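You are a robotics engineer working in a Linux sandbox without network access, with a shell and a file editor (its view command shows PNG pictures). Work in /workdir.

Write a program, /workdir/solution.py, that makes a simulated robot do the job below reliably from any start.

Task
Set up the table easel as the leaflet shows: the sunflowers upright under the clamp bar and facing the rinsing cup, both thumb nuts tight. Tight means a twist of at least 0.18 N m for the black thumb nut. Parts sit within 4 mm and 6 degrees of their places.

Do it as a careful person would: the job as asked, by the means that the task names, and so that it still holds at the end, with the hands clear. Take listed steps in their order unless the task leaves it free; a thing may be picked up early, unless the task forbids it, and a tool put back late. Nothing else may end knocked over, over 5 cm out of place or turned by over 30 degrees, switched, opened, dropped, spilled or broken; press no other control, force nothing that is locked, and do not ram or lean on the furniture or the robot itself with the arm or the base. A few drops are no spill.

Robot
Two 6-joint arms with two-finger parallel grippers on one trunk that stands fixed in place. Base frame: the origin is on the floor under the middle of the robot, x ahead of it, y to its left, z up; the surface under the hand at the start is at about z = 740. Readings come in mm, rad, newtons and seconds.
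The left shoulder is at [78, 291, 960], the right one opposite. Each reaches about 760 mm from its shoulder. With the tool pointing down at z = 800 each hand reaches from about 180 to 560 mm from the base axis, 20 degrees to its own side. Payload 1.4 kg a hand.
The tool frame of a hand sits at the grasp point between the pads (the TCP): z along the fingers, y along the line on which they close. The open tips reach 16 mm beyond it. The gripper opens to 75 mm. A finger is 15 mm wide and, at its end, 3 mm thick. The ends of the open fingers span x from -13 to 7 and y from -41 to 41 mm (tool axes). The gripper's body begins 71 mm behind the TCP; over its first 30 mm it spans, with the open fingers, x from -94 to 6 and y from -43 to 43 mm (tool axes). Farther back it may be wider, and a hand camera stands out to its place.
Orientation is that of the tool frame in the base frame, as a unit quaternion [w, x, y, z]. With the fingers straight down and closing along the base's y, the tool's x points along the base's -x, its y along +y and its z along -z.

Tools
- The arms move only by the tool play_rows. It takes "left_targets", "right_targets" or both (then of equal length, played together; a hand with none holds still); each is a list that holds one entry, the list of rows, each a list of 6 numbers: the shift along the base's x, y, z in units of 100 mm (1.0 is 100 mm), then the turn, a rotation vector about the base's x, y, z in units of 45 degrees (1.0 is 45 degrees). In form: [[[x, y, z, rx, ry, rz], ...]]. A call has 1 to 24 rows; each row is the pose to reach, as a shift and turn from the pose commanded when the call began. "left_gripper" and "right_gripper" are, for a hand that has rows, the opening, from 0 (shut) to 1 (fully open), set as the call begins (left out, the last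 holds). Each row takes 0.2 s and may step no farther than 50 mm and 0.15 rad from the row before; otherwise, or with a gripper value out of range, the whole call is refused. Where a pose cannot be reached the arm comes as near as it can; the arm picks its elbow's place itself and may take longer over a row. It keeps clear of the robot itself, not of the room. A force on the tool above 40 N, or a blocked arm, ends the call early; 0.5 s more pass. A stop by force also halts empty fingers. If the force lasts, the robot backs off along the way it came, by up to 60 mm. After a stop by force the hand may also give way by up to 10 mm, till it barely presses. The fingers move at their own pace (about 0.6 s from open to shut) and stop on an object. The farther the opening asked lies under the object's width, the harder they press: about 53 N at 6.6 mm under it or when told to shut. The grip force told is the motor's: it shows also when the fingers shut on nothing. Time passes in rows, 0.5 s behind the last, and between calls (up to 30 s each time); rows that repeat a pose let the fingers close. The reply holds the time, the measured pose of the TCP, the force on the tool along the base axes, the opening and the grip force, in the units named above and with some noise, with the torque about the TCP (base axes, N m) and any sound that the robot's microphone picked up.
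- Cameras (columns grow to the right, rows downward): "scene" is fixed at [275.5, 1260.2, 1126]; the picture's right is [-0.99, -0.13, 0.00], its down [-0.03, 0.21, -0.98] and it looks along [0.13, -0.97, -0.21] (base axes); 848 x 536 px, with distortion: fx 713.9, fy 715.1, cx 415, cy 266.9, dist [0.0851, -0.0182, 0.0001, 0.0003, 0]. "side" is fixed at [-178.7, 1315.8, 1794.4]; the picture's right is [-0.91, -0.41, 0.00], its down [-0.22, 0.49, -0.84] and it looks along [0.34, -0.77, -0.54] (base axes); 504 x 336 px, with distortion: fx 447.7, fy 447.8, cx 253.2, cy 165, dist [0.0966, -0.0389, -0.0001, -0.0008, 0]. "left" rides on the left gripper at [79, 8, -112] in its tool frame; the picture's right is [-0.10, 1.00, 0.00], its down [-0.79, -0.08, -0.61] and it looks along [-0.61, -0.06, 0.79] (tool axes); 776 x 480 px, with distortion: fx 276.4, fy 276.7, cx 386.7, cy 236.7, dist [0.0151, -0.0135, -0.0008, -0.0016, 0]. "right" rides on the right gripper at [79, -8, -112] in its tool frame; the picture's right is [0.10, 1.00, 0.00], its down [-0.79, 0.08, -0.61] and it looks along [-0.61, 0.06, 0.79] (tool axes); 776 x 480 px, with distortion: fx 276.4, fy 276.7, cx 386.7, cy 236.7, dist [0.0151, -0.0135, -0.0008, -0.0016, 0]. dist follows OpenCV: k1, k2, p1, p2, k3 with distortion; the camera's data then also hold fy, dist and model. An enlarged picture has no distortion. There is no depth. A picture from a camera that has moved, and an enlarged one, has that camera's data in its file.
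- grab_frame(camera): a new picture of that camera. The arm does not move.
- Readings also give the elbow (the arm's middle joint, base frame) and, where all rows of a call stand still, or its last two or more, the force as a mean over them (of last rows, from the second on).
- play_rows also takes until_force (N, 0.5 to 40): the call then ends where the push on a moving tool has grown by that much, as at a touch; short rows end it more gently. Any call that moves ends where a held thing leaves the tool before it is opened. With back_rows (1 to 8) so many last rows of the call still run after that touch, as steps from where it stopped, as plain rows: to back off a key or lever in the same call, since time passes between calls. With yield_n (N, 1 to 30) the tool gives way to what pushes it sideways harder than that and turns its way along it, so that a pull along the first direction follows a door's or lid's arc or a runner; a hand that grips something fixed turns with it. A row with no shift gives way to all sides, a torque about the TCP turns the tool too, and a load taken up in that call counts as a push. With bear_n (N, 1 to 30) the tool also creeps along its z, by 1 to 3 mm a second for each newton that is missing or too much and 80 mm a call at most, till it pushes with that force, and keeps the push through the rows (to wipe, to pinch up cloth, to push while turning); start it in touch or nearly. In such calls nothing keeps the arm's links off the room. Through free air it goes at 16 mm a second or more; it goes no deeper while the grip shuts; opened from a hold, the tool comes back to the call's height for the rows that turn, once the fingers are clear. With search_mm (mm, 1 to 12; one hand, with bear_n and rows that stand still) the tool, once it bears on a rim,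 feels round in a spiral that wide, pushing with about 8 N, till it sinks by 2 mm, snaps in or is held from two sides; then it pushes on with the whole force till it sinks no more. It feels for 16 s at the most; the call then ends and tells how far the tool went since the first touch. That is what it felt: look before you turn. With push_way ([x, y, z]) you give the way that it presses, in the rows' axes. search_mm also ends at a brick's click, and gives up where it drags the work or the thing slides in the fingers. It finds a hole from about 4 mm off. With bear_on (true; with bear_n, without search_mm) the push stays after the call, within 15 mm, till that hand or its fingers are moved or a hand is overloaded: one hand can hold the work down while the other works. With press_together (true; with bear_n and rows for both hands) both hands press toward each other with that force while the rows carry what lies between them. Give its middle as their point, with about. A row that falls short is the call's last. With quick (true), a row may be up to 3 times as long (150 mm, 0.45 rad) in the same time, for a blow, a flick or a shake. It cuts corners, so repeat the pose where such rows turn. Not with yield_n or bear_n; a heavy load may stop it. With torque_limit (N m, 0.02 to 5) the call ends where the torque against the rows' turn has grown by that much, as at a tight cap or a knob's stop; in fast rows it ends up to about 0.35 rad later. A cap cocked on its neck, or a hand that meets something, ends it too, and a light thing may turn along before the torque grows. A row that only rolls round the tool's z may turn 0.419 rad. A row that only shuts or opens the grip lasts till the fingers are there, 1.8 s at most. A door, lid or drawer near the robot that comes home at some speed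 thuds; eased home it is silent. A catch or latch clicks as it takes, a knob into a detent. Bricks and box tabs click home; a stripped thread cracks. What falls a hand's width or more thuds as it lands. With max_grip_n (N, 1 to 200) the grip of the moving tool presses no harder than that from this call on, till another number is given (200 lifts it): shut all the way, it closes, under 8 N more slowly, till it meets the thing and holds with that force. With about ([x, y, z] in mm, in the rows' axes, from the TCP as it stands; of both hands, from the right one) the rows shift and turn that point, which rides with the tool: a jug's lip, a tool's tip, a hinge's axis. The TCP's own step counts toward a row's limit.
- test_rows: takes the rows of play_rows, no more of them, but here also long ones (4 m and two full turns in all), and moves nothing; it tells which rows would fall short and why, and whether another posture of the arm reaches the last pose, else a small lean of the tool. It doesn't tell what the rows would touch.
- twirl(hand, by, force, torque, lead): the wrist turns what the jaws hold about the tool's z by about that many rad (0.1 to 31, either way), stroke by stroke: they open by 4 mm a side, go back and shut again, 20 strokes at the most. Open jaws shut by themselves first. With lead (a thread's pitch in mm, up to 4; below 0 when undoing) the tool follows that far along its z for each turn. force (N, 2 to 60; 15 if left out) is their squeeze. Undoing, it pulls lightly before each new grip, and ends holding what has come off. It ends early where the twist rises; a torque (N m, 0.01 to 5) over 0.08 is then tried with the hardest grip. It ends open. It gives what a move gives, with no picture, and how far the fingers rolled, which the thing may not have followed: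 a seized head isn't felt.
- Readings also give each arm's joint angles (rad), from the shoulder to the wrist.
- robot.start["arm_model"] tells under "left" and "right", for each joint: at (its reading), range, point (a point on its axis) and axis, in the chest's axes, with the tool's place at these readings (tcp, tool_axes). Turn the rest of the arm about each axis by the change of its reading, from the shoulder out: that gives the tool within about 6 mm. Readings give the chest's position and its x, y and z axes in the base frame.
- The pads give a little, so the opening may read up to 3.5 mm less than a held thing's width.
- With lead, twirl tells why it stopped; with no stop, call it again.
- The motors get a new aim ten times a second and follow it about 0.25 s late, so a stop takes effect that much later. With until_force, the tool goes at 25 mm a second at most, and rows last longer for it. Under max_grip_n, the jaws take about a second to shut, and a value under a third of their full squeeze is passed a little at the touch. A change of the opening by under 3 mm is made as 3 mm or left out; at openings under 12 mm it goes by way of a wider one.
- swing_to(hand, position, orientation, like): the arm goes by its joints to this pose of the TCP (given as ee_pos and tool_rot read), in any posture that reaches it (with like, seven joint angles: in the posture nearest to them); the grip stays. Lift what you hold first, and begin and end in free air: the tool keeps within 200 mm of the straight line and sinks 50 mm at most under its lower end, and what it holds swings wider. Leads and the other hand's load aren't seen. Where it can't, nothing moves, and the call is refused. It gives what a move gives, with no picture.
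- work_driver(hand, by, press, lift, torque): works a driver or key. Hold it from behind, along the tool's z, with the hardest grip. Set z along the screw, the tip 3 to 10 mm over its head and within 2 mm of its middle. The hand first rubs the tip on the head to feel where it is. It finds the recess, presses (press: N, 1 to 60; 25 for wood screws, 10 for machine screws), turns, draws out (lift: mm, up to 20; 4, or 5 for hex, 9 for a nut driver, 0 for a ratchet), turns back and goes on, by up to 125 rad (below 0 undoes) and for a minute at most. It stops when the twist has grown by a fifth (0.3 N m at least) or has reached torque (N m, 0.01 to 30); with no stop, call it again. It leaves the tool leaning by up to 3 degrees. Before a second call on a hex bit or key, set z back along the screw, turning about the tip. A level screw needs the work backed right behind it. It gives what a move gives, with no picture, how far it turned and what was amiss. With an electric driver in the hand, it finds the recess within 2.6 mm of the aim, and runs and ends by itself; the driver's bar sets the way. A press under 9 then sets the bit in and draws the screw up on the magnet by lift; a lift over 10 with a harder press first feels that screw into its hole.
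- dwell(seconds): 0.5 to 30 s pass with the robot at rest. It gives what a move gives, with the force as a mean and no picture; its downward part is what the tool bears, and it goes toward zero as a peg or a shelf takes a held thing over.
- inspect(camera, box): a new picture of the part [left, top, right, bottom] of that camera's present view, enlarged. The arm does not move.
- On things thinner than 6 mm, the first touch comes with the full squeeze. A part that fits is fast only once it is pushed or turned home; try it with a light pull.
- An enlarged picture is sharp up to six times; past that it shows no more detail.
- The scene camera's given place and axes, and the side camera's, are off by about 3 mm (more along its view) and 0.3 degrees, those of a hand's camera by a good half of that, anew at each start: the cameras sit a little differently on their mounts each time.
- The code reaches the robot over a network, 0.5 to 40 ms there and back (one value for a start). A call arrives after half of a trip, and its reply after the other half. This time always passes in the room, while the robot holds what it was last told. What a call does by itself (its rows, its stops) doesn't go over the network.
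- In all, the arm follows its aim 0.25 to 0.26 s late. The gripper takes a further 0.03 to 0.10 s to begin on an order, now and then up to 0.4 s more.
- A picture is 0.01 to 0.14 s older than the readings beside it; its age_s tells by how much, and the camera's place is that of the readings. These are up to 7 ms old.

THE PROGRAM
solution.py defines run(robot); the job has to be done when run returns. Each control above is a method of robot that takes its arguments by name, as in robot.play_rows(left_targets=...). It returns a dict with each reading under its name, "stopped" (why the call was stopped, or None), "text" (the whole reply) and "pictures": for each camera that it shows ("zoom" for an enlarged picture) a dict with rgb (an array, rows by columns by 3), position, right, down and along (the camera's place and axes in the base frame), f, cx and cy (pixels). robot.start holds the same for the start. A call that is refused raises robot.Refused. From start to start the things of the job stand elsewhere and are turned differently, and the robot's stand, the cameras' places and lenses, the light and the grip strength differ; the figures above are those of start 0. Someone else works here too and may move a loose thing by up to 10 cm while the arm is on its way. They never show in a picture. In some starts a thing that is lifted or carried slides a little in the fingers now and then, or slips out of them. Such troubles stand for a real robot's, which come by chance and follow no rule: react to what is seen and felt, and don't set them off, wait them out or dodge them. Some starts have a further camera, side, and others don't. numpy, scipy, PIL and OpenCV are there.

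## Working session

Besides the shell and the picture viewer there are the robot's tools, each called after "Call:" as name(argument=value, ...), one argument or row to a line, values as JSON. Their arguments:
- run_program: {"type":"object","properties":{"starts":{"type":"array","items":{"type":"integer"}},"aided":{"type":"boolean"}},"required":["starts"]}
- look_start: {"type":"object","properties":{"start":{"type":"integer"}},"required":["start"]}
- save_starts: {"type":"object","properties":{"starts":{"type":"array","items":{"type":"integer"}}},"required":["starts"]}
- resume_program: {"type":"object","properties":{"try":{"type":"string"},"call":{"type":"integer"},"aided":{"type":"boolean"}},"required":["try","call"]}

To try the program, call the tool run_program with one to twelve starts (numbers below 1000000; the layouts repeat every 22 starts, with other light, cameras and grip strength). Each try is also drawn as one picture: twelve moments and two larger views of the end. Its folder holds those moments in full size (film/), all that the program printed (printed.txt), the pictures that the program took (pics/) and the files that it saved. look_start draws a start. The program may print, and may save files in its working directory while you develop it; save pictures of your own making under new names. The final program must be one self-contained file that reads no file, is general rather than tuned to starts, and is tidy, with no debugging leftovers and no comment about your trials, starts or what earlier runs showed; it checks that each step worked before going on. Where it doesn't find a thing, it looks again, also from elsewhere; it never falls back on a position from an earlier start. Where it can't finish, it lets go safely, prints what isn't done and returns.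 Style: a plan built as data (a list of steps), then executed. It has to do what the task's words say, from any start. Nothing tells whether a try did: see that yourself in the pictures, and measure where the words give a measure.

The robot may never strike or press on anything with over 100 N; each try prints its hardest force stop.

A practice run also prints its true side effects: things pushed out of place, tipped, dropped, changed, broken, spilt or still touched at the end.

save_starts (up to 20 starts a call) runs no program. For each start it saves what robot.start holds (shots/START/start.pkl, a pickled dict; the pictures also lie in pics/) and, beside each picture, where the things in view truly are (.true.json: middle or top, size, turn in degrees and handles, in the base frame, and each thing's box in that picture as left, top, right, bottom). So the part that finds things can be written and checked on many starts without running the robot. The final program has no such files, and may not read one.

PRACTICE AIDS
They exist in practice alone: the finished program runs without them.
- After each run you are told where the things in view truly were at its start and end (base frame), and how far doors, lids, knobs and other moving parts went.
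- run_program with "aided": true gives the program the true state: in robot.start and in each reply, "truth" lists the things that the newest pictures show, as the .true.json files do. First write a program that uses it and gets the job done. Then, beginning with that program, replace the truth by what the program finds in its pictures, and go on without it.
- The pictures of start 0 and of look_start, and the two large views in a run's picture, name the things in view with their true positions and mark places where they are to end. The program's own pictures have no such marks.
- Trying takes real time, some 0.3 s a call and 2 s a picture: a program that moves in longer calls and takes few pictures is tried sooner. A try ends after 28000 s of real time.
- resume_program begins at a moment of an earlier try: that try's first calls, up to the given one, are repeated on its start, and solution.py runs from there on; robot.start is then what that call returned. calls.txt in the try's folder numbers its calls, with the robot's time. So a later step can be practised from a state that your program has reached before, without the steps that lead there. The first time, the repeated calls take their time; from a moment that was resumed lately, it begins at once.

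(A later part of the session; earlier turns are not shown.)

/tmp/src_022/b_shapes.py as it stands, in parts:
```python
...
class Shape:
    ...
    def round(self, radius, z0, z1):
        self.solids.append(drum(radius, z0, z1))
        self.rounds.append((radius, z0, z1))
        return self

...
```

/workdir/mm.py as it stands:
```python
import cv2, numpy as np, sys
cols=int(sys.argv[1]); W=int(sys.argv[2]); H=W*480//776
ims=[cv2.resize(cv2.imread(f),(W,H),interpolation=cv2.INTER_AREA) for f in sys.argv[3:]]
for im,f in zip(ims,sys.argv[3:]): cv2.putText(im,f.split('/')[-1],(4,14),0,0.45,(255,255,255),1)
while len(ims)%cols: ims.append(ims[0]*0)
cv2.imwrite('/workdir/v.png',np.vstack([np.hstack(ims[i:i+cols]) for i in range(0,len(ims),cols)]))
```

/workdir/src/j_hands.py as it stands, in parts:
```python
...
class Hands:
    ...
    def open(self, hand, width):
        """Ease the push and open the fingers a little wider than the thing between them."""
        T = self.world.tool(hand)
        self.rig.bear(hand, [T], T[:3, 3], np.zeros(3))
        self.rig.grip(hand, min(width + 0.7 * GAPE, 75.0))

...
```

```bash
cd /workdir; grep "     see " runs/023_start21/log.txt | sed -n '/see 23 /,/see 55 /p' | cut -c1-200; cat > st1.py <<'E'
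import re,glob,collections
# runs of low fits for loose parts
for f in sorted(glob.glob('runs/023_*/log.txt')):
    low=collections.defaultdict(list)
    for l in open(f):
        m=re.match(r'\s+see (\d+) (\w+) (.*)',l)
        if not m: continue
        for t in m.group(3).split():
            k,v=t.split(':'); low[k].append((int(m.group(1)),m.group(2),float(v)))
    print(f)
    for k,v in low.items():
        runs=[];cur=[]
        for n,c,x in v:
            if x<0.4: cur.append((n,c[0:2],x))
            else:
                if len(cur)>=2: runs.append(cur)
                cur=[]
        if len(cur)>=2: runs.append(cur)
        single=sum(x<0.4 for _,_,x in v)
        if runs: print('   ',k,f'{single}/{len(v)}',[(r[0][0],len(r),round(min(x for _,_,x in r),2), round(max(x for _,_,x in r),2)) for r in runs][:8])
E
python3 st1.py
```

```text
     see 23 left foot:0.17 post1:1.00 post2:1.00 block:0.93 head:0.98 leaflet:0.00 canvas:1.00 cup:0.86 nut2:0.70
     see 24 scene foot:0.13 post1:0.96 post2:0.96 block:0.65 clamp:0.71 head:0.95 leaflet:0.80 nut1:0.96 nut2:0.74
     see 26 left foot:0.06 post1:1.00 post2:1.00 head:0.99 leaflet:0.05 cup:0.95 nut2:0.70
     see 31 left foot:0.11 post1:0.91 post2:1.00 block:0.90 head:0.98 leaflet:0.02 canvas:1.00 cup:0.90 nut2:0.66
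     see 32 scene foot:0.14 post1:0.94 post2:0.97 block:0.94 clamp:0.49 head:0.96 leaflet:0.84 canvas:1.00 nut2:0.76
     see 36 left foot:0.17 post1:0.97 block:1.00 leaflet:0.62 canvas:0.64
     see 37 scene foot:0.09 post1:0.82 post2:1.00 ledge:0.96 block:0.99 clamp:0.94 canvas:0.99
     see 54 left foot:0.14 post1:0.50 ledge:1.00 block:0.96 clamp:0.68 leaflet:0.52 canvas:0.60
     see 55 scene foot:0.11 post1:0.09 post2:0.98 ledge:0.99 block:0.98 clamp:0.93 canvas:1.00
runs/023_start12/log.txt
    leaflet 7/139 [(137, 2, 0.16, 0.17), (380, 2, 0.24, 0.25)]
    block 10/91 [(286, 2, 0.25, 0.27), (318, 2, 0.38, 0.38), (326, 2, 0.31, 0.33)]
    post2 2/180 [(690, 2, 0.0, 0.15)]
    clamp 2/188 [(690, 2, 0.29, 0.32)]
    head 5/185 [(690, 2, 0.27, 0.37), (690, 2, 0.33, 0.38)]
runs/023_start13/log.txt
    leaflet 21/141 [(23, 2, 0.0, 0.0), (69, 2, 0.0, 0.0), (314, 2, 0.29, 0.36), (324, 2, 0.28, 0.36), (413, 3, 0.05, 0.35), (846, 3, 0.0, 0.12)]
    canvas 2/142 [(651, 2, 0.3, 0.39)]
    block 3/73 [(644, 2, 0.31, 0.35)]
    head 6/132 [(181, 6, 0.02, 0.15)]
runs/023_start14/log.txt
    leaflet 98/225 [(51, 12, 0.0, 0.08), (123, 7, 0.0, 0.21), (218, 3, 0.36, 0.38), (219, 14, 0.0, 0.38), (253, 6, 0.0, 0.39), (307, 13, 0.0, 0.3), (514, 2, 0.0, 0.0), (574, 3, 0.0, 0.39)]
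    block 16/118 [(467, 9, 0.08, 0.37), (517, 4, 0.17, 0.2)]
    ledge 5/164 [(697, 2, 0.29, 0.35)]
    post1 78/389 [(402, 2, 0.0, 0.26), (512, 2, 0.3, 0.34), (517, 2, 0.15, 0.26)]
    head 5/174 [(886, 2, 0.08, 0.38), (886, 2, 0.08, 0.38)]
runs/023_start15/log.txt
    leaflet 30/149 [(251, 3, 0.0, 0.33), (340, 2, 0.36, 0.37), (420, 7, 0.21, 0.38), (621, 2, 0.14, 0.34), (623, 5, 0.0, 0.37), (837, 3, 0.0, 0.0)]
runs/023_start17/log.txt
    leaflet 19/137 [(407, 2, 0.22, 0.25), (417, 2, 0.09, 0.26)]
    canvas 7/127 [(670, 2, 0.14, 0.17), (677, 2, 0.12, 0.25)]
runs/023_start18/log.txt
    leaflet 13/171 [(620, 2, 0.0, 0.39)]
    post2 2/154 [(569, 2, 0.12, 0.33)]
    head 7/160 [(303, 2, 0.0, 0.07)]
runs/023_start19/log.txt
    foot 3/190 [(464, 2, 0.38, 0.38)]
    leaflet 8/94 [(315, 3, 0.18, 0.18)]
    canvas 4/171 [(466, 2, 0.0, 0.29)]
    block 7/85 [(275, 2, 0.24, 0.36), (653, 2, 0.08, 0.36)]
    post1 4/215 [(467, 2, 0.18, 0.33)]
    post2 6/211 [(464, 3, 0.0, 0.39)]
    clamp 7/196 [(467, 2, 0.21, 0.31)]
    nut2 5/97 [(376, 2, 0.14, 0.39), (446, 3, 0.14, 0.16)]
runs/023_start20/log.txt
    leaflet 39/152 [(126, 5, 0.0, 0.09), (159, 2, 0.0, 0.0), (253, 3, 0.0, 0.21), (337, 2, 0.11, 0.23), (708, 3, 0.06, 0.35), (714, 2, 0.1, 0.34), (716, 2, 0.1, 0.36), (724, 2, 0.0, 0.3)]
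    canvas 6/148 [(937, 2, 0.18, 0.27)]
    block 20/95 [(678, 7, 0.3, 0.36), (737, 3, 0.21, 0.31)]
    post1 5/207 [(716, 3, 0.07, 0.23)]
    post2 7/194 [(40, 3, 0.15, 0.16)]
runs/023_start21/log.txt
    foot 17/47 [(23, 17, 0.04, 0.17)]
    leaflet 6/38 [(26, 2, 0.02, 0.05)]
    post1 4/30 [(55, 3, 0.08, 0.31)]
runs/023_start22/log.txt
    leaflet 10/126 [(210, 2, 0.0, 0.09), (834, 3, 0.0, 0.13)]
    block 41/95 [(259, 10, 0.13, 0.39), (305, 27, 0.0, 0.37)]
    ledge 2/124 [(173, 2, 0.08, 0.22)]
runs/023_start23/log.txt
runs/023_start9/log.txt
```

```bash
cd /workdir; grep -v "     see \|^## \|     bear\|     grip\|     settle\|sink\|inhand" runs/023_start23/log.txt | cut -c1-330 | head -60; grep -n "def levelled" -A8 src/*.py
```

```text
===== [0 0s 2r] find the parts
   scanned: foot[453,-99,760]177 leaflet[817,-25,872]-91 canvas[542,-331,811]-92 block[541,-332,749]-93 ledge[693,-366,753]-62 post1[413,88,747]-73 post2[413,194,747]-87 clamp[424,-354,749]-119 head[528,378,747]120 cup[602,199,765]-4 nut1[319,273,747]1 nut2[642,-1,746]-0
   scanned: foot[454,-99,760]177 leaflet[817,-24,872]-91 canvas[543,-332,811]-92 block[543,-331,749]-93 ledge[694,-365,753]-61 post1[414,88,747]-73 post2[414,194,747]-87 clamp[425,-355,749]-119 head[529,378,747]120 cup[602,199,765]-4 nut1[320,273,747]1 nut2[643,-1,746]-0
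===== [21 16s 97r] stand the foot within reach
[21 16s 154r] SITE ([ 452. -124.  740.] 177) -> ([ 452. -124.  740.] 177) score -14.8 evals 55 post1:-0.8 post2:-0.6 ledge:-8.7 canvas:-0.8 clamp:-0.4 head:-1.5 nut1:-0.9 nut2:-0.9 cup:-0.1
===== [21 16s 154r] put the first upright into the foot
[21 16s 154r] grasp post1 <left pad [ 0. -6. 80.] z [ 0.   0.9 -0.3] tilt 0 s -0.8>
   shut 17.1 59.8
[32 45s 205r] bring left
[35 54s 232r] station right post1 arr(3, 6)
[40 56s 243r] align left post1 36.00 0.50
[59 71s 297r] release left foot
   SEATED post1 [0.63 0.67] [-60.49   0.     3.6 ] rot [-0.01 -0.01  0.67] sd [0.2  0.24 0.17] [0.16 0.15 0.33]
===== [65 74s 310r] put the second upright into the foot
[65 74s 310r] grasp post2 <left pad [ 0. -6. 80.] z [ 0.   0.9 -0.3] tilt 0 s -0.6>
   shut 17.1 60.8
[77 86s 337r] bring left
[77 86s 337r] park right
[80 96s 362r] station right post2 arr(3, 6)
[85 98s 375r] align left post2 36.00 0.50
[105 115s 426r] release left foot
   SEATED post2 [0.37 0.73] [60.25  0.03  3.72] rot [ 0.03 -0.07  0.72] sd [0.2  0.21 0.19] [0.12 0.16 0.31]
===== [111 118s 437r] stand the easel within reach
[111 118s 446r] SITE ([ 451. -120.  740.] 177) -> ([ 451. -120.  740.] 177) score -84.9 evals 7 ledge:-40.0 canvas:-0.8 clamp:-0.4 head:-1.6 nut1:-0.9 nut2:-0.9 cup:-0.1
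===== [111 118s 446r] slide the ledge down the uprights
[111 118s 454r] SITE ([ 451. -120.  740.] 177) -> ([ 451. -120.  740.] 177) score -84.9 evals 7 ledge:-40.0 canvas:-0.8 clamp:-0.4 head:-1.6 nut1:-0.9 nut2:-0.9 cup:-0.1
slide the ledge down the uprights: found no way to take the ledge to its place
[111 118s 454r] recover 0
[111 118s 462r] SITE ([ 451. -120.  740.] 177) -> ([ 451. -120.  740.] 177) score -84.9 evals 7 ledge:-40.0 canvas:-0.8 clamp:-0.4 head:-1.6 nut1:-0.9 nut2:-0.9 cup:-0.1
slide the ledge down the uprights: found no way to take the ledge to its place
[111 118s 462r] recover 1
[111 118s 470r] SITE ([ 451. -120.  740.] 177) -> ([ 451. -120.  740.] 177) score -89.5 evals 7 ledge:-40.0 canvas:-1.6 clamp:-1.1 head:-2.3 nut1:-1.8 nut2:-2.1 cup:-0.7
slide the ledge down the uprights: found no way to take the ledge to its place
[111 118s 470r] recover 2
[111 118s 479r] SITE ([ 451. -120.  740.] 177) -> ([ 451. -120.  740.] 177) score -92.2 evals 7 ledge:-40.0 canvas:-1.9 clamp:-0.8 head:-2.9 nut1:-2.8 nut2:-3.1 cup:-0.6
slide the ledge down the uprights: found no way to take the ledge to its place
[111 118s 479r] recover 3
[111 118s 487r] SITE ([ 451. -120.  740.] 177) -> ([ 451. -120.  740.] 177) score -93.8 evals 7 ledge:-40.0 canvas:-2.4 clamp:-1.3 head:-2.4 nut1:-3.3 nut2:-2.8 cup:-1.6
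slide the ledge down the uprights: found no way to take the ledge to its place
[111 118s 487r] recover 4
[111 118s 497r] SITE ([ 451. -120.  740.] 177) -> ([ 451. -120.  740.] 177) score -99.8 evals 7 ledge:-40.0 canvas:-1.9 clamp:-1.6 head:-4.4 nut1:-4.3 nut2:-4.7 cup:-2.9
slide the ledge down the uprights: found no way to take the ledge to its place
[111 118s 497r] recover 5
src/a_geom.py:68:def levelled(T):
src/a_geom.py-69-    """A pose with its most upright axis set exactly upright."""
src/a_geom.py-70-    axis = T[:3, np.abs(T[2, :3]).argmax()]
src/a_geom.py-71-    return turned(T, np.cross(axis * np.sign(axis[2]), EZ), T[:3, 3])
src/a_geom.py-72-
src/a_geom.py-73-
src/a_geom.py-74-def yaw_of(T):
src/a_geom.py-75-    return math.atan2(T[1, 0], T[0, 0])
src/a_geom.py-76-
```

```bash
cd /workdir; for s in 12 13 14 15 17 18 19 20 22; do echo "== $s"; grep -n "^[a-z].*: \|haul\|put_down\|move_foot" runs/023_start$s/log.txt | cut -c1-170; done
```

```text
== 12
59:[21 16s 149r] move_foot <right pad [ 0.  0. 31.] z [-0.3  0.  -1. ] tilt 0 s -0.8> arr(15, 4, 4)
85:[51 73s 282r] put_down left ([515.  37. 747.] -169)
154:[119 137s 464r] put_down left ([547. 175. 747.] 131)
217:[181 202s 661r] move_foot <left pad [95.  0. 32.] z [-0.7  0.  -0.7] tilt 0 s -1.4> arr(15, 4, 4)
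441:[378 406s 1421r] put_down left ([450. 150. 740.] 24)
959:[932 1120s 4875r] put_down left ([ 390. -270.  740.] -1)
== 13
159:[113 114s 403r] move_foot <left pad [-95.   0.  32.] z [ 0.8  0.  -0.6] tilt 0 s -2.9> arr(15, 4, 4)
185:[142 157s 503r] put_down right ([289.   1. 740.] 83)
318:stand the canvas in the ledge: the canvas does not go in
== 14
70:put the first upright into the foot: the post is not where it was expected
166:put the first upright into the foot: the post does not go all the way down
169:[74 84s 339r] put_down left ([386.  97. 747.] -30)
280:put the first upright into the foot: the post does not go in
370:put the first upright into the foot: the post does not go in
373:[171 174s 638r] put_down left ([387.  97. 747.] -29)
478:put the first upright into the foot: the post does not go in
557:[281 276s 1021r] put_down left ([458. 204. 747.] 130)
619:put the second upright into the foot: the post does not go in
660:[370 352s 1335r] move_foot <left pad [95.  0. 32.] z [-0.7  0.  -0.7] tilt 0 s -1.4> arr(15, 4, 4)
918:tighten the first thumb nut: found no way to take the nut to its place
921:tighten the first thumb nut: found no way to take the nut to its place
924:tighten the first thumb nut: found no way to take the nut to its place
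927:tighten the first thumb nut: found no way to take the nut to its place
930:[592 576s 2212r] move_foot <right pad [-95.   0.  32.] z [ 0.7  0.  -0.7] tilt 0 s -6.2> arr(15, 4, 4)
954:[623 630s 2358r] put_down right ([ 300. -210.  740.] 2)
== 15
59:[21 17s 125r] move_foot <right pad [-30.   0.  29.] z [ 0.  0. -1.] tilt 0 s -5.3> arr(15, 4, 4)
183:[145 154s 513r] put_down right ([ 581. -418.  740.] -80)
== 17
59:[21 16s 133r] move_foot <right pad [ 0.  0. 31.] z [-0.3  0.  -1. ] tilt 0 s -0.7> arr(15, 4, 4)
183:[142 160s 517r] put_down right ([ 399. -397.  740.] -128)
383:[327 341s 1145r] put_down left ([300.  90. 740.] -104)
677:[632 748s 2861r] put_down left ([300.   0. 740.] 0)
== 18
59:[21 16s 153r] move_foot <left pad [-95.   0.  32.] z [ 0.6  0.  -0.8] tilt 0 s -1.2> arr(15, 4, 4)
252:stand the canvas in the ledge: the right arm stopped: it fell short of its aim
287:slide the clamp bar onto the canvas: the right arm stopped: it fell short of its aim
363:put the head bar on the studs: the head is not where it was expected
645:[585 689s 2683r] put_down left ([300. 120. 740.] -1)
== 19
59:[21 16s 164r] move_foot <right pad [ 0.  0. 29.] z [ 0.  0. -1.] tilt 0 s -0.7> arr(15, 4, 4)
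88:[50 69s 274r] put_down left ([440. 259. 747.] -147)
159:[118 135s 460r] put_down right ([313. -43. 747.] -56)
221:[174 187s 632r] move_foot <right pad [-95.   0.  32.] z [ 0.6  0.  -0.8] tilt 0 s -1.4> arr(15, 4, 4)
441:[360 384s 1380r] haul head <right from [609. -79. 766.] to [649. -79. 766.] z [ 0.5  0.6 -0.7] end ([ 622. -143.  740.] 70)>
952:set the rinsing cup in its recess: the left arm cannot reach so far
954:making ready again: the left arm cannot reach so far
956:making ready again: the left arm cannot reach so far
966:[871 1086s 4887r] put_down left ([360. 150. 740.] -1)
== 20
61:[21 17s 162r] haul post1 <left from [533. 100. 759.] to [514. 208. 759.] z [ 0.3 -0.1 -0.9] end ([325.  82. 747.] -53)>
83:put the first upright into the foot: the post is not where it was expected
92:put the first upright into the foot: the fingers did not get hold of the post
101:put the first upright into the foot: the fingers did not get hold of the post
103:[65 95s 328r] haul post1 <left from [527. 196. 757.] to [507. 231. 757.] z [ 0.2 -0.  -1. ] end ([327.  88. 747.] -48)>
131:[91 122s 397r] put_down left ([489.  84. 747.] 87)
204:[164 208s 613r] put_down right ([232.  47. 747.] -98)
277:[233 279s 855r] put_down right ([481.  71. 740.] -8)
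736:[676 818s 3153r] put_down left ([300.  30. 740.] -2)
== 22
175:[118 138s 475r] move_foot <right pad [95.  0. 32.] z [-0.6  0.  -0.8] tilt 0 s -3.1> arr(15, 4, 4)
202:[151 195s 601r] put_down right ([ 311. -360.  740.] -90)
226:slide the ledge down the uprights: the ledge is not where it was expected
```

```bash
cd /workdir; sed -n '58,175p' runs/023_start14/log.txt | cut -c1-190
```

```text
[21 16s 133r] SITE ([ 379. -115.  740.] 86) -> ([ 379. -115.  740.] 86) score -14.3 evals 43 post1:-3.5 post2:-1.8 ledge:-1.9 canvas:-3.0 clamp:-0.7 head:-0.8 nut1:-0.9 nut2:-0.9 cup:-3.4
## saved step01 at call 21
===== [21 16s 133r] put the first upright into the foot
[21 16s 135r] grasp post1 <left pad [ 0. -4. 80.] z [0. 1. 0.] tilt 0 s -1.0>
     see 23 left foot:0.95 post1:0.47 post2:1.00 block:0.87 head:0.78 leaflet:0.78 canvas:1.00 cup:1.00 nut1:0.85
     see 24 scene foot:0.98 post1:0.24 post2:0.93 head:0.95 leaflet:0.52 cup:0.89 nut1:0.83 nut2:0.73
     see 24 left foot:0.95 post1:0.47 post2:1.00 block:0.87 head:0.78 leaflet:0.78 canvas:1.00 cup:1.00 nut1:0.85
     see 24 scene foot:0.98 post1:0.35 post2:0.93 head:0.95 leaflet:0.52 cup:0.89 nut1:0.83 nut2:0.73
     see 24 left foot:0.95 post1:0.44 post2:1.00 block:0.87 head:0.78 leaflet:0.78 canvas:1.00 cup:1.00 nut1:0.85
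     see 24 scene foot:0.98 post1:0.43 post2:0.93 head:0.95 leaflet:0.52 cup:0.89 nut1:0.83 nut2:0.73
     DOUBT 24 post1 0.47/48 -> 0.47/60 False moved 0.0
[24 36s 166r] lose post1
put the first upright into the foot: the post is not where it was expected
[24 36s 166r] recover 0
     see 28 left foot:0.94 post2:1.00 block:0.87 head:0.81 leaflet:0.77 canvas:1.00 cup:1.00 nut1:0.75
     see 28 right foot:0.98 post2:0.87 block:0.95 head:0.93 leaflet:1.00 canvas:0.98 nut1:0.67 nut2:0.66
     see 28 scene foot:0.81 post2:0.82 ledge:0.99 block:0.91 clamp:0.95 head:0.73 leaflet:0.92 canvas:0.98 cup:0.85 nut1:0.68 nut2:0.65
     see 28 side foot:0.75 post2:0.65 ledge:0.92 block:0.51 clamp:0.76 head:0.55 leaflet:0.97 canvas:0.92 nut1:0.65 nut2:0.78
     see 29 left post1:0.92
     see 29 right post1:0.97
     see 29 scene post1:0.87
     see 29 side post1:0.63
   scanned: foot[402,-116,760]86 leaflet[717,-55,872]-88 canvas[607,-398,811]-110 block[606,-398,749]-110 ledge[275,-407,753]81 post1[381,145,747]-89 post2[409,39,747]-90 clamp[425,-418,749]
[29 36s 181r] grasp post1 <left pad [  0.  -5. 205.] z [ 0.   1.  -0.2] tilt 0 s -3.0>
     see 31 left foot:0.99 post1:0.72 post2:0.92 head:0.86 nut1:0.75 nut2:0.66
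     see 32 scene foot:0.99 post1:0.94 post2:0.94 head:0.98 cup:0.93 nut2:0.75
     see 34 left post1:0.75 post2:0.95
     see 34 left post1:0.78 post2:0.96
     see 34 left post1:0.77 post2:0.96
     DOUBT 34 post1 0.75/29 -> 0.75/29 False moved 0.0
     settle 1.20 
     grip 0 -> 17.0 54.9N t 44.9
   shut 17.0 54.9
     see 40 left foot:0.97 post1:0.86 post2:0.92 head:0.96 leaflet:1.00 nut1:0.82 nut2:0.89
     see 41 scene foot:0.98 post1:0.98 post2:0.93 head:0.97 cup:0.89 nut2:0.79
   inhand [ 1.67 -0.1   0.9 ] [-0.31  0.4   0.15] foot [ 376.6  -114.76] 86.2 h 37.1 d [306.48 139.44] r [  -4.6   125.24 -
[41 46s 206r] bring left
[41 46s 206r] park right
[44 57s 236r] station right post1 arr(3, 6)
     see 46 scene foot:0.89 post2:1.00 nut1:0.87
     see 47 right foot:0.98 post1:0.96 post2:0.92 leaflet:0.18 nut1:0.74
     see 48 side foot:0.98 post1:0.11 post2:0.74
     see 48 right foot:0.98 post1:0.96 post2:0.92 leaflet:0.63 nut1:0.77
     see 48 side foot:0.98 post1:0.10 post2:0.74
     see 48 scene foot:0.89 post2:1.00 nut1:0.87
     see 48 right foot:0.98 post1:0.95 post2:0.92 leaflet:0.63 nut1:0.77
     see 48 side foot:0.98 post1:0.11 post2:0.74
     see 48 scene foot:0.89 post2:1.00 nut1:0.87
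     DOUBT 48 post1 0.96/71 -> 0.96/71 False moved 0.0
   inhand [ 5.24 -0.09  6.37] [-0.41  0.62  0.17] foot [ 377.2  -115.06] 86.2 h 47.9 d [23.87  1.16] r [ 0.58 -2.58  0.43] 
## saved over_post1 at call 48
[48 60s 246r] align left post1 36.00 0.50
     see 50 scene foot:0.89 post2:1.00 nut1:0.91
     see 51 right foot:0.96 post1:0.89 post2:0.94 leaflet:0.08 nut1:0.72
     see 52 side foot:0.97 post1:0.12 ledge:0.76
     see 52 right foot:0.97 post1:0.88 post2:0.94 leaflet:0.08 nut1:0.72
     see 52 side foot:0.97 post1:0.09 ledge:0.76
     see 52 scene foot:0.90 post2:1.00 nut1:0.91
     see 52 right foot:0.97 post1:0.88 post2:0.94 leaflet:0.08 nut1:0.72
     see 52 side foot:0.97 post1:0.10 ledge:0.76
     see 52 scene foot:0.90 post2:1.00 nut1:0.91
     DOUBT 52 post1 0.89/56 -> 0.89/56 False moved 0.0
   inhand [ 5.54 -0.09  6.87] [-0.4   0.53  0.18] foot [ 377.17 -114.94] 86.2 h 33.2 d [12.66 -0.86] r [ 0.3  -1.07  0.67] 
     settle 10.99 h 33.0 d [9.86 4.11] r [ 0.37 -1.36 -0.19] F [ 1.4 -5.6  0.8] M [0.05 0.07 0.02]
[56 66s 266r] sink left post1 39.00 10.00
[56 66s 266r] sink left post1 31.00 2.50
     bear 2 -0N h 31.6 d [-1.55  0.37] r [-0.24  0.66  0.07] F [0.1 0.7 0.8] M [ 0.    0.   -0.11]
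[57 66s 268r] sink left post1 0 10.00
     bear 2 -0N h 32.6 d [-4.72 -3.99] r [-0.94  1.21  0.05] F [ 0.2 -0.6  2. ] M [0.2  0.03 0.06]
     bear 9 1N h 32.2 d [-2.56 -2.12] r [-0.52  0.78  0.33] F [-2.6  7.7  1.1] M [ 0.01  0.05 -0.04]
     see 60 scene foot:0.89 post2:0.96 nut1:0.88
     see 61 right foot:0.91 post1:0.91 post2:0.94 leaflet:0.00 nut1:0.71
     see 62 side foot:0.98 post1:0.09 ledge:0.76
     see 62 right foot:0.91 post1:0.91 post2:0.95 leaflet:0.00 nut1:0.72
     see 62 side foot:0.98 post1:0.11 ledge:0.76
     see 62 scene foot:0.89 post2:0.96 nut1:0.88
     see 62 right foot:0.91 post1:0.91 post2:0.95 leaflet:0.00 nut1:0.70
     see 62 side foot:0.98 post1:0.10 ledge:0.76
     see 62 scene foot:0.89 post2:0.96 nut1:0.88
     DOUBT 62 post1 0.91/57 -> 0.91/57 False moved 0.0
   inhand [ 5.31 -0.08  7.11] [-0.42  1.55  0.18] foot [ 377.19 -114.88] 86.2 h 32.5 d [-1.43  0.5 ] r [0.45 0.74 0.58] F [
     bear 9 2N h 33.9 d [-2.04 -3.14] r [-0.67  0.7   0.26] F [ 1.9 -2.3 -1.6] M [ 0.   -0.17  0.06]
     bear 9 3N h 33.2 d [-0.78 -3.57] r [-0.72  0.9   0.99] F [-1.3  8.7  2.8] M [ 0.07 -0.17 -0.09]
     see 65 scene foot:0.89 post2:1.00 nut1:0.91
     see 66 right foot:0.87 post1:0.93 post2:0.94 leaflet:0.00 nut1:0.74
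     see 67 side foot:0.96 post1:0.23 ledge:0.74
     see 67 right foot:0.87 post1:0.93 post2:0.93 leaflet:0.00 nut1:0.74
     see 67 side foot:0.97 post1:0.23 ledge:0.74
     see 67 scene foot:0.88 post2:1.00 nut1:0.91
     see 67 right foot:0.87 post1:0.93 post2:0.93 leaflet:0.00 nut1:0.74
     see 67 side foot:0.97 post1:0.27 ledge:0.74
     see 67 scene foot:0.88 post2:1.00 nut1:0.91
     DOUBT 67 post1 0.93/66 -> 0.93/66 False moved 0.0
   inhand [ 6.51 -0.08  6.45] [-0.36  2.58  0.17] foot [ 377.13 -114.84] 86.2 h 31.9 d [-1.03  0.97] r [0.32 0.94 0.91] F [
     bear 9 4N h 33.5 d [-3.41 -2.47] r [-0.97  1.1   0.43] F [ 1.7 -7.   3.9] M [0.13 0.   0.06]
     bear 9 4N h 32.3 d [-2.71 -2.58] r [-0.98  1.13  0.63] F [-1.9  4.2  5.2] M [ 0.07  0.04 -0.03]
     see 70 scene foot:0.89 post2:1.00 nut1:0.88
     see 71 right foot:0.88 post1:0.94 post2:0.94 leaflet:0.00 nut1:0.76
     see 72 side foot:0.97 post1:0.07 ledge:0.74
     see 72 right foot:0.88 post1:0.94 post2:0.94 leaflet:0.00 nut1:0.76
     see 72 side foot:0.97 post1:0.08 ledge:0.74
     see 72 scene foot:0.88 post2:1.00 nut1:0.89
     see 72 right foot:0.88 post1:0.94 post2:0.94 leaflet:0.00 nut1:0.76
     see 72 side foot:0.97 post1:0.10 ledge:0.74
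     see 72 scene foot:0.88 post2:1.00 nut1:0.89
     DOUBT 72 post1 0.94/58 -> 0.94/58 False moved 0.0
   inhand [ 6.21 -0.08  6.7 ] [-0.31  3.95  0.18] foot [ 377.11 -114.83] 86.2 h 32.1 d [-1.34  1.95] r [0.42 0.96 0.68] F [
     bear 9 4N h 33.9 d [-3.23 -2.89] r [-0.8   1.46  0.6 ] F [ 0.6 -6.8  4.1] M [ 0.12 -0.12  0.05]
put the first upright into the foot: the post does not go all the way down
[73 83s 336r] recover 1
[73 83s 336r] lift_out left
[74 84s 339r] put_down left ([386.  97. 747.] -30)
     see 78 left post1:0.78 head:1.00 leaflet:0.94 cup:0.96 nut2:0.93
     see 78 left post1:0.88 head:1.00 leaflet:0.94 cup:0.94 nut2:0.93
     see 78 left post1:0.88 head:1.00 leaflet:0.94 cup:0.94 nut2:0.93
     DOUBT 78 post1 0.78/24 -> 0.78/24 False moved 0.0
   inhand [ 7.92 -0.19  1.45] [-0.27  4.73  0.13] foot [ 377.52 -114.93] 86.2 h 51.1 d [271.45   9.44] r [-55.45  88.77 -86
     settle 1.41 h 10.4 d [271.57   5.38] r [-55.77  88.08 -87.18] F [ 2.6 -0.4 -0.3] M [-0.04  0.05 -0.08]
```

```bash
cd /workdir; python3 mm.py 3 620 runs/023_start14/o0032.jpg runs/023_start14/o0041.jpg runs/023_start14/o0048_*.jpg runs/023_start14/o0072_1.jpg; sed -n '175,290p' runs/023_start14/log.txt | grep -v "  see" | cut -c1-190
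```

```text
     settle 1.41 h 10.4 d [271.57   5.38] r [-55.77  88.08 -87.18] F [ 2.6 -0.4 -0.3] M [-0.04  0.05 -0.08]
     bear 2 0N h 3.8 d [273.73   4.49] r [-55.25  87.28 -87.87] F [5.1 0.  1. ] M [-0.08  0.16  0.02]
     bear 2 1N h 2.7 d [273.42   6.5 ] r [-54.94  87.66 -87.4 ] F [2.5 1.7 3.9] M [-0.01  0.02  0.04]
     bear 2 1N h 2.8 d [273.43   6.55] r [-54.94  87.66 -87.39] F [ 3.7 -0.1  4.9] M [-0.02  0.07  0.04]
[82 97s 374r] release left None
     bear 1 -0N h 2.1 d [273.54   7.16] r [-54.87  87.73 -87.42] F [5.  0.5 2.6] M [-0.03  0.19  0.03]
     grip 32 -> 32.0 0.0N t 98.8
     DOUBT 86 post1 0.74/26 -> 0.74/26 False moved 0.0
[86 100s 382r] grasp post1 <left pad [  0.  -6. 170.] z [ 0.   0.9 -0.3] tilt 0 s -2.0>
     settle 0.79 
     grip 0 -> 17.0 55.5N t 105.4
   shut 17.0 55.5
   inhand [-0.56 -0.11 -0.45] [ 0.01 -0.02  0.02] foot [ 377.64 -115.39] 86.1 h 42.5 d [278.77   4.19] r [-55.25  87.97 -87
[94 107s 399r] bring left
[97 116s 422r] station right post1 arr(3, 6)
     DOUBT 102 post1 0.96/91 -> 0.96/91 False moved 0.0
   inhand [ 4.62 -0.19  4.56] [0.05 0.35 0.02] foot [ 377.65 -115.37] 86.1 h 61.8 d [-4.78  1.57] r [ 0.94  0.7  -0.73] 
## saved over_post1 at call 102
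[102 117s 433r] align left post1 36.00 0.50
     DOUBT 107 post1 0.93/89 -> 0.93/89 False moved 0.0
   inhand [ 5.1  -0.22  4.74] [0.17 0.35 0.08] foot [ 377.68 -115.33] 86.1 h 41.9 d [ 1.45 -0.89] r [ 0.14 -0.42 -0.18] 
     settle 0.84 h 40.1 d [-0.66 -0.47] r [-0.11  0.06 -0.  ] F [-1.2  2.7 -1.6] M [0.05 0.02 0.03]
[111 123s 452r] sink left post1 39.00 10.00
     bear 2 -0N h 37.6 d [-0.06 -0.07] r [-0.08  0.09  0.05] F [-0.7 -1.4  0.9] M [0.06 0.03 0.01]
[112 124s 454r] sink left post1 31.00 2.50
     bear 2 -0N h 34.0 d [-0.24 -0.37] r [-0.18  0.13 -0.1 ] F [ 1.5 -2.3  0.3] M [ 0.05 -0.01  0.07]
     bear 2 -0N h 33.3 d [-1.87 -1.23] r [-0.27  0.44 -0.02] F [-0.2 -1.9  0.4] M [ 0.1  -0.02  0.04]
     bear 9 1N h 32.4 d [-0.92 -1.93] r [-0.4   0.37  0.35] F [-1.7  8.7 -1.2] M [-0.07  0.   -0.03]
     DOUBT 119 post1 0.88/74 -> 0.88/74 False moved 0.0
   inhand [ 4.56 -0.22  3.88] [0.04 0.28 0.05] foot [ 377.61 -115.29] 86.1 h 33.0 d [-0.82 -1.3 ] r [-0.39  0.33  0.42] 
     bear 9 2N h 33.3 d [-0.58 -2.71] r [-0.72  0.3   0.44] F [-0.2  0.1  1.3] M [-0.07 -0.03  0.09]
     bear 9 3N h 33.3 d [ 0.2  -3.51] r [-0.9   0.3   0.64] F [-1.1  7.1  1.4] M [-0.07  0.05 -0.07]
     DOUBT 125 post1 0.91/72 -> 0.91/72 False moved 0.0
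   inhand [ 5.66 -0.21  3.55] [0.02 0.62 0.06] foot [ 377.61 -115.3 ] 86.1 h 32.3 d [-0.01 -1.97] r [-0.58  0.35  0.67] 
     bear 9 4N h 33.5 d [-1.96 -2.14] r [-0.92  0.36  0.48] F [ 0.1 -2.3  3. ] M [0.08 0.01 0.07]
     bear 9 4N h 32.5 d [-0.59 -3.33] r [-1.25  0.47  0.79] F [-1.3  6.3  2.8] M [-0.03  0.02 -0.04]
     DOUBT 131 post1 0.87/74 -> 0.87/74 False moved 0.0
   inhand [ 5.73 -0.21  3.78] [0.   1.27 0.08] foot [ 377.57 -115.32] 86.1 h 32.4 d [-0.39 -1.9 ] r [-0.64  0.47  0.85] 
     bear 9 4N h 33.8 d [-1.87 -2.93] r [-0.9   0.54  0.7 ] F [ 1.5 -7.6  4.5] M [ 0.08 -0.02  0.1 ]
put the first upright into the foot: the post does not go in
[132 142s 520r] recover 2
[132 142s 520r] lift_out left
[133 143s 524r] bring left
[134 144s 526r] station right post1 arr(3, 6)[ WARN:0@0.040] global loadsave.cpp:275 findDecoder imread_('runs/023_start14/o0048_*.jpg'): can't open/read file: check file path/integrity
Traceback (most recent call last):
  File "/workdir/mm.py", line 3, in <module>
    ims=[cv2.resize(cv2.imread(f),(W,H),interpolation=cv2.INTER_AREA) for f in sys.argv[3:]]
         ~~~~~~~~~~^^^^^^^^^^^^^^^^^^^^^^^^^^^^^^^^^^^^^^^^^^^^^^^^^^
cv2.error: OpenCV(4.12.0) /io/opencv/modules/imgproc/src/resize.cpp:4208: error: (-215:Assertion failed) !ssize.empty() in function 'resize'
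```

View /workdir/v.png

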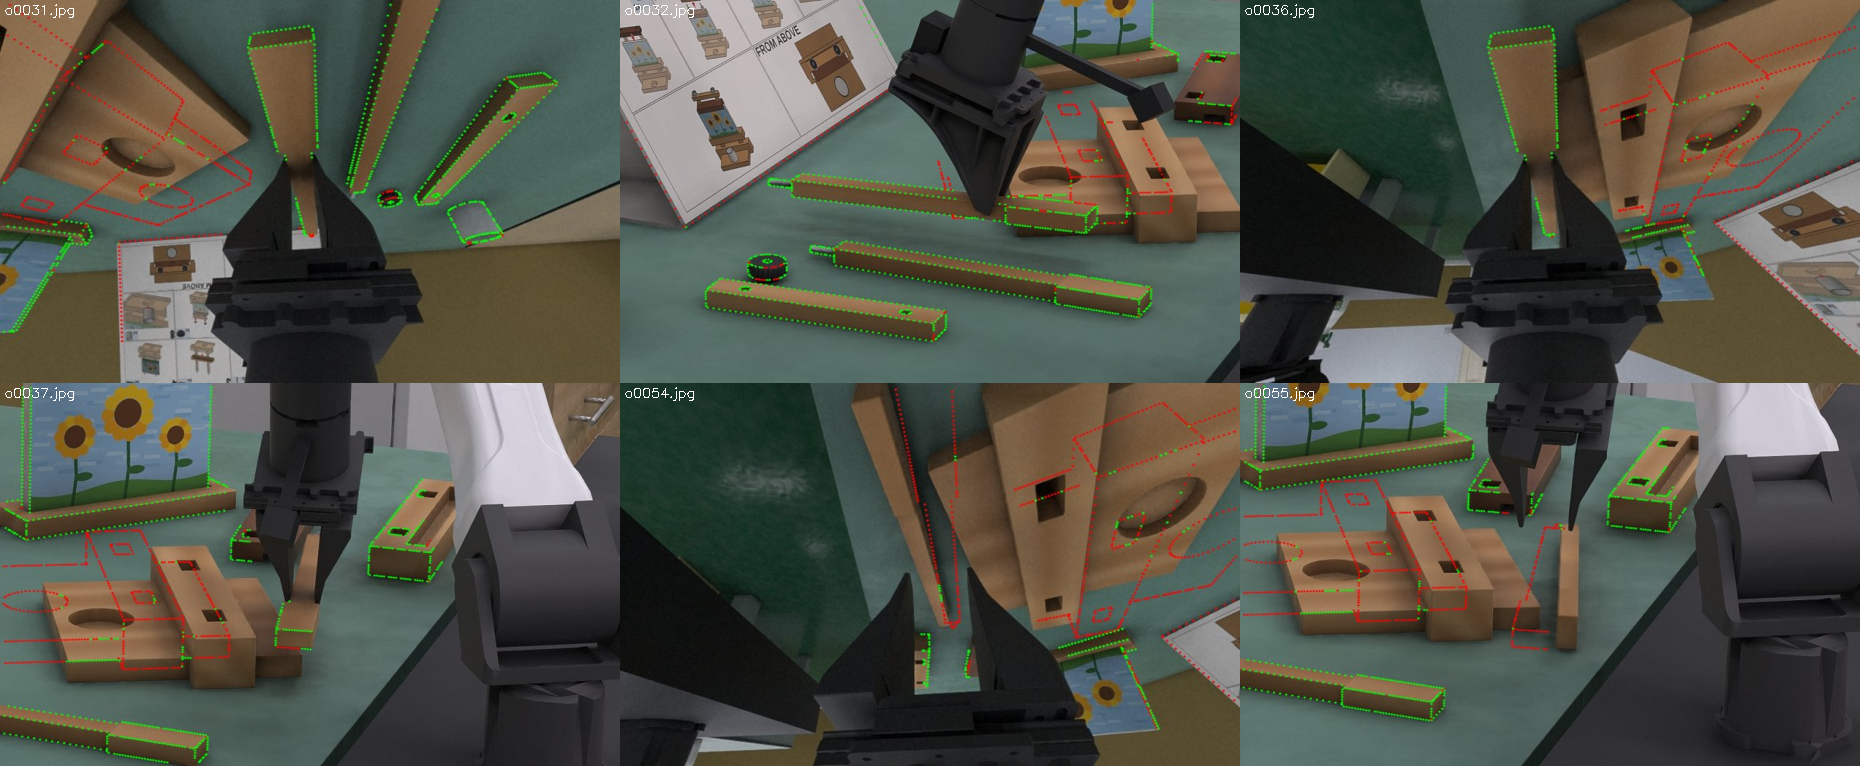

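```bash
cd /workdir; cd runs/023_start14; python3 ../../mm.py 3 620 o0047.jpg o0048.jpg o0105.jpg o0106.jpg o0107.jpg o0118.jpg; ls o010* o011*
```

```text
o0100.jpg
o0101.jpg
o0102.jpg
o0104.jpg
o0105.jpg
o0106.jpg
o0107.jpg
o0116.jpg
o0117.jpg
o0118.jpg
o0119.jpg
```

View /workdir/v.png

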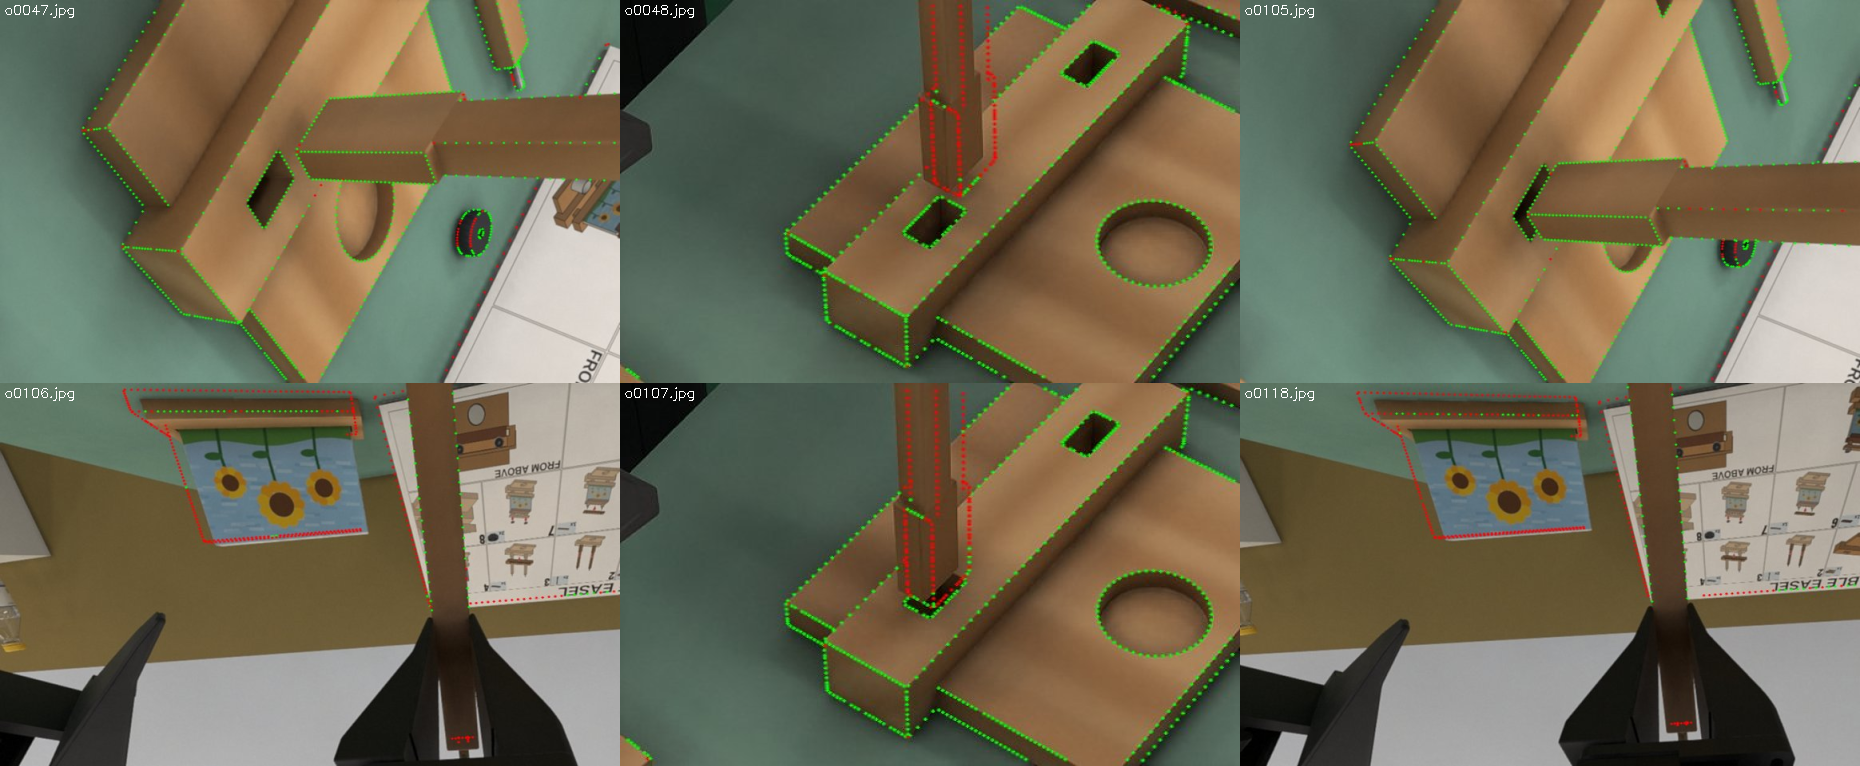

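```bash
cd /workdir; cat case.py; ls runs/023_start14/case* | wc -l; ls runs/023_*/case* | wc -l; cat src/c_view.py | sed -n '60,183p'
```

```text
from off import *
def load_world(d):
    w = World(pickle.load(open('/workdir/shots/0/start.pkl', 'rb')))
    w.__dict__.update(d['world']); w.lens = {}
    for c, v in d['lens'].items(): w.lens[c] = View.__new__(View); w.lens[c].__dict__.update(v)
    for c, v in d['parts'].items():
        w.parts[c].__dict__.update(v)
        if isinstance(v['parent'], tuple): w.parts[c].parent = w.parts[v['parent'][1]]
    return w
def load_pic(path):
    j=json.load(open(path[:-4]+'.json')); j['rgb']=cv2.imread(path)[:,:,::-1]; return View(j)
def eyes_for(w):
    class R: world=w
    return Eyes(R)
def load_case(path):
    d=pickle.load(open(path,'rb')); w=load_world(d['world']); e=eyes_for(w)
    for v,c in d['views']:
        V=View.__new__(View); V.__dict__.update(v); V.rgb=cv2.imdecode(v['png'],1); V.smooth=cv2.GaussianBlur(V.rgb.astype(np.float32),(0,0),0.8); e.views.append((V,c))
    return w,e,[w.parts[n] for n in d['parts']],d['before']
31
64
def redness(rgb):
    return np.log((rgb[..., 0] + 6.0) / (rgb[..., 1] + 6.0))


def hidden(eye, P, bodies):
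    """Which points lie behind any of the bodies, each given as (solid, pose, margin)."""
    out = np.zeros(len(P), bool)
    if not len(P):
        return out
    sight = unit(P - eye)
    for solid, T, grow in bodies:
        c = apply(T, solid.middle) - eye
        near = (c @ c - (sight @ c) ** 2 < (solid.radius + abs(grow)) ** 2) & ~out
        if near.any():
            back = inv(T)
            out[near] = solid.hides(apply(back, eye), apply(back, P[near]), grow)
    return out


class Edges:
    """The edge points of a part that a picture should show."""

    def __init__(self, view, camera, shape, T, bodies):
        eye = camera[:3, 3]
        rows, f1, f2 = shape.edges(apply(inv(T), eye))
        W = apply(T, rows[:, :3])
        W[np.abs(W[:, 2] - TABLE) < 0.45, 2] += 0.3
        P = apply(inv(camera), W)
        turn = camera[:3, :3].T @ T[:3, :3]
        uv = view.project(P)
        along = view.project(P + 0.5 * rows[:, 3:6] @ turn.T) - uv
        length = np.linalg.norm(along, axis=1) + 1e-9
        scale = view.f[0] / np.maximum(P[:, 2], 1.0)
        grazing = (rows[:, 12] == OUTER) & (np.minimum(f1, f2) > 0) & (np.minimum(f1, f2) < 0.08)
        keep = view.shows(P) & (length > 0.12 * scale) & ~grazing
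        keep[keep] = ~hidden(eye, W[keep], bodies + [(solid, T, -0.6) for solid in shape.solids])
        cells = np.column_stack([rows[:, 13], uv // 4])[keep]
        index = np.flatnonzero(keep)[np.sort(np.unique(cells, axis=0, return_index=True)[1])]
        rows, f1, f2, P = rows[index], f1[index], f2[index], P[index]
        self.view, self.wooden, self.edge = view, rows[:, 2] < shape.wood_below, rows[:, 13].astype(int)
        self.uv, self.along, self.scale = uv[index], along[index] / length[index, None], scale[index]
        self.normal = np.column_stack([self.along[:, 1], -self.along[:, 0]])
        outward = view.project(P + 0.3 * (rows[:, 6:9] + rows[:, 9:12]) @ turn.T) - self.uv
        self.normal *= np.where((outward * self.normal).sum(1) < 0, -1.0, 1.0)[:, None]
        self.outline = (rows[:, 12] == OUTER) & (np.minimum(f1, f2) < 0)
        self.inner = rows[:, 12] == RIM
        n = self.normal * view.f / P[:, 2:]
        g = np.column_stack([n, -(n * P[:, :2]).sum(1) / P[:, 2]]) @ camera[:3, :3].T
        self.gradient = np.hstack([g, np.cross(W[index] - apply(T, shape.middle), g)])
        self.noise = np.hypot(0.35, 0.17 * self.scale)
        count = np.bincount(self.edge)[self.edge] if len(index) else np.zeros(0)
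        self.share = 1.0 / (1.0 + count / 4.0)

    def __len__(self):
        return len(self.uv)

    def nearest(self, reach):
        """For each point and each whole offset across its edge: the offset and worth of the nearest real edge."""
        steps = np.arange(-reach - 4, reach + 5)
        uv = self.uv[:, None] + steps[:, None] * self.normal[:, None]
        rgb = sum(self.view.colours(uv + k * self.along[:, None]) for k in (-2, 0, 2)) / 3
        change = rgb[:, 4:-2] - rgb[:, 2:-4]
        tone = change.mean(-1)
        size = np.sqrt(tone ** 2 + 6.0 * ((change - tone[..., None]) ** 2).mean(-1))
        a, b, c = size[:, :-2], size[:, 1:-1], size[:, 2:]
        strength = b / (rgb[:, 4:-4].mean(-1) + 25.0)
        worth = (b >= a) & (b > c) & (strength > 0.028) & (b > 0.35 * maximum_filter1d(b, 9, axis=1))
        worth = worth * strength / (strength + 0.05)
        if self.wooden.any():
            red = redness(rgb)
            inside, outside = red[:, 1:-7], red[:, 7:-1]
            wooden = np.where(self.outline[:, None], inside, np.minimum(inside, outside))
            wooden = np.where(self.inner[:, None], np.maximum(inside, outside), wooden)
            worth[self.wooden] *= np.clip((wooden[self.wooden] + 0.02) / 0.12, 0.0, 1.0)
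        worth[worth < 0.15] = 0.0
        place = steps[4:-4] + np.clip(0.5 * (a - c) / np.minimum(a - 2 * b + c, -1e-9), -0.5, 0.5)
        index = np.arange(2 * reach + 1)
        below = np.maximum.accumulate(np.where(worth > 0, index, -1000), axis=1)
        above = np.minimum.accumulate(np.where(worth > 0, index, 1000)[:, ::-1], axis=1)[:, ::-1]
        pick = np.clip(np.where(index - below <= above - index, below, above), 0, 2 * reach)
        return np.take_along_axis(place, pick, 1), np.take_along_axis(worth, pick, 1)


def align(view, camera, shape, T, spread, bodies):
    """Fit a part's edges to a picture, from a pose T whose error (about its middle) has covariance `spread`.

    Returns the pose's error, the information that the picture holds on it, the share and the number of the
    expected edges that were found, and what the found ones and all of them would tell of the pose.
    """
    middle = apply(T, shape.middle)
    stiff = np.linalg.inv(spread + np.diag([1e-4] * 3 + [1e-8] * 3))
    x, around, rng = np.zeros(6), spread, np.random.default_rng(0)
    for stage in range(5):
        edges = Edges(view, camera, shape, shifted(turned(T, x[3:], middle), x[:3]), bodies)
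        if len(edges) < 10:
            return None
        G, each = edges.gradient, np.arange(len(edges))
        doubt = np.percentile(np.sqrt(np.maximum(((G @ around) * G).sum(1), 0)), 85)
        reach = int(np.clip(3 * doubt + 3 * edges.noise.max(), 4, 90))
        place, worth = edges.nearest(reach)
        moves = np.zeros((1, 6))
        if doubt > 1.0:
            draws = rng.standard_normal((int(np.clip(14 * doubt, 16, 160)), 6))
            moves = np.vstack([moves, 1.2 * draws @ np.linalg.cholesky(around + 1e-10 * np.eye(6)).T])
        pairs = (G[:, :, None] * G[:, None, :]).reshape(-1, 36)
        for width in (0.5, 0.35, 0.2, 0.1, 0.05, 0.0, 0.0, 0.0) if doubt > 1.0 else (0.0,) * 4:
            at = moves @ G.T
            column = np.clip(np.rint(at).astype(int) + reach, 0, 2 * reach)
            found, soft = place[each, column], np.maximum(edges.noise, 0.4 * width * doubt)
            agree = worth[each, column] / (1 + ((found - at) / (2.5 * soft)) ** 2) ** 2
            weight = agree * edges.share / soft ** 2
            H, b = (weight @ pairs).reshape(-1, 6, 6), (weight * found) @ G
            moves = np.linalg.solve(H + stiff, (b - stiff @ x)[..., None])[..., 0]
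        total = x + moves
        best = np.argmax(agree @ np.sqrt(edges.share) * 1.5 - 0.5 * ((total @ stiff) * total).sum(1))
        pull = b[best] + H[best] @ x
        x, moved = total[best], np.abs(moves[best] @ G.T).max()
        around = spread * (0.15 if moved > 12 and stage < 2 else 0.0) + np.linalg.inv(H[best] + stiff)
        if moved < 0.7:
            break
    hit = (worth[each, column[best]] > 0) & (np.abs(found[best] - at[best]) < 3.0 * edges.noise)
    weights = np.sqrt(edges.share)
    support = (np.array([hit, np.ones(len(hit))]) * edges.share / edges.noise ** 2 @ pairs).reshape(2, 6, 6)
    return Fit(x, H[best], pull, float(hit @ weights / weights.sum()), float(weights.sum()), support)
```

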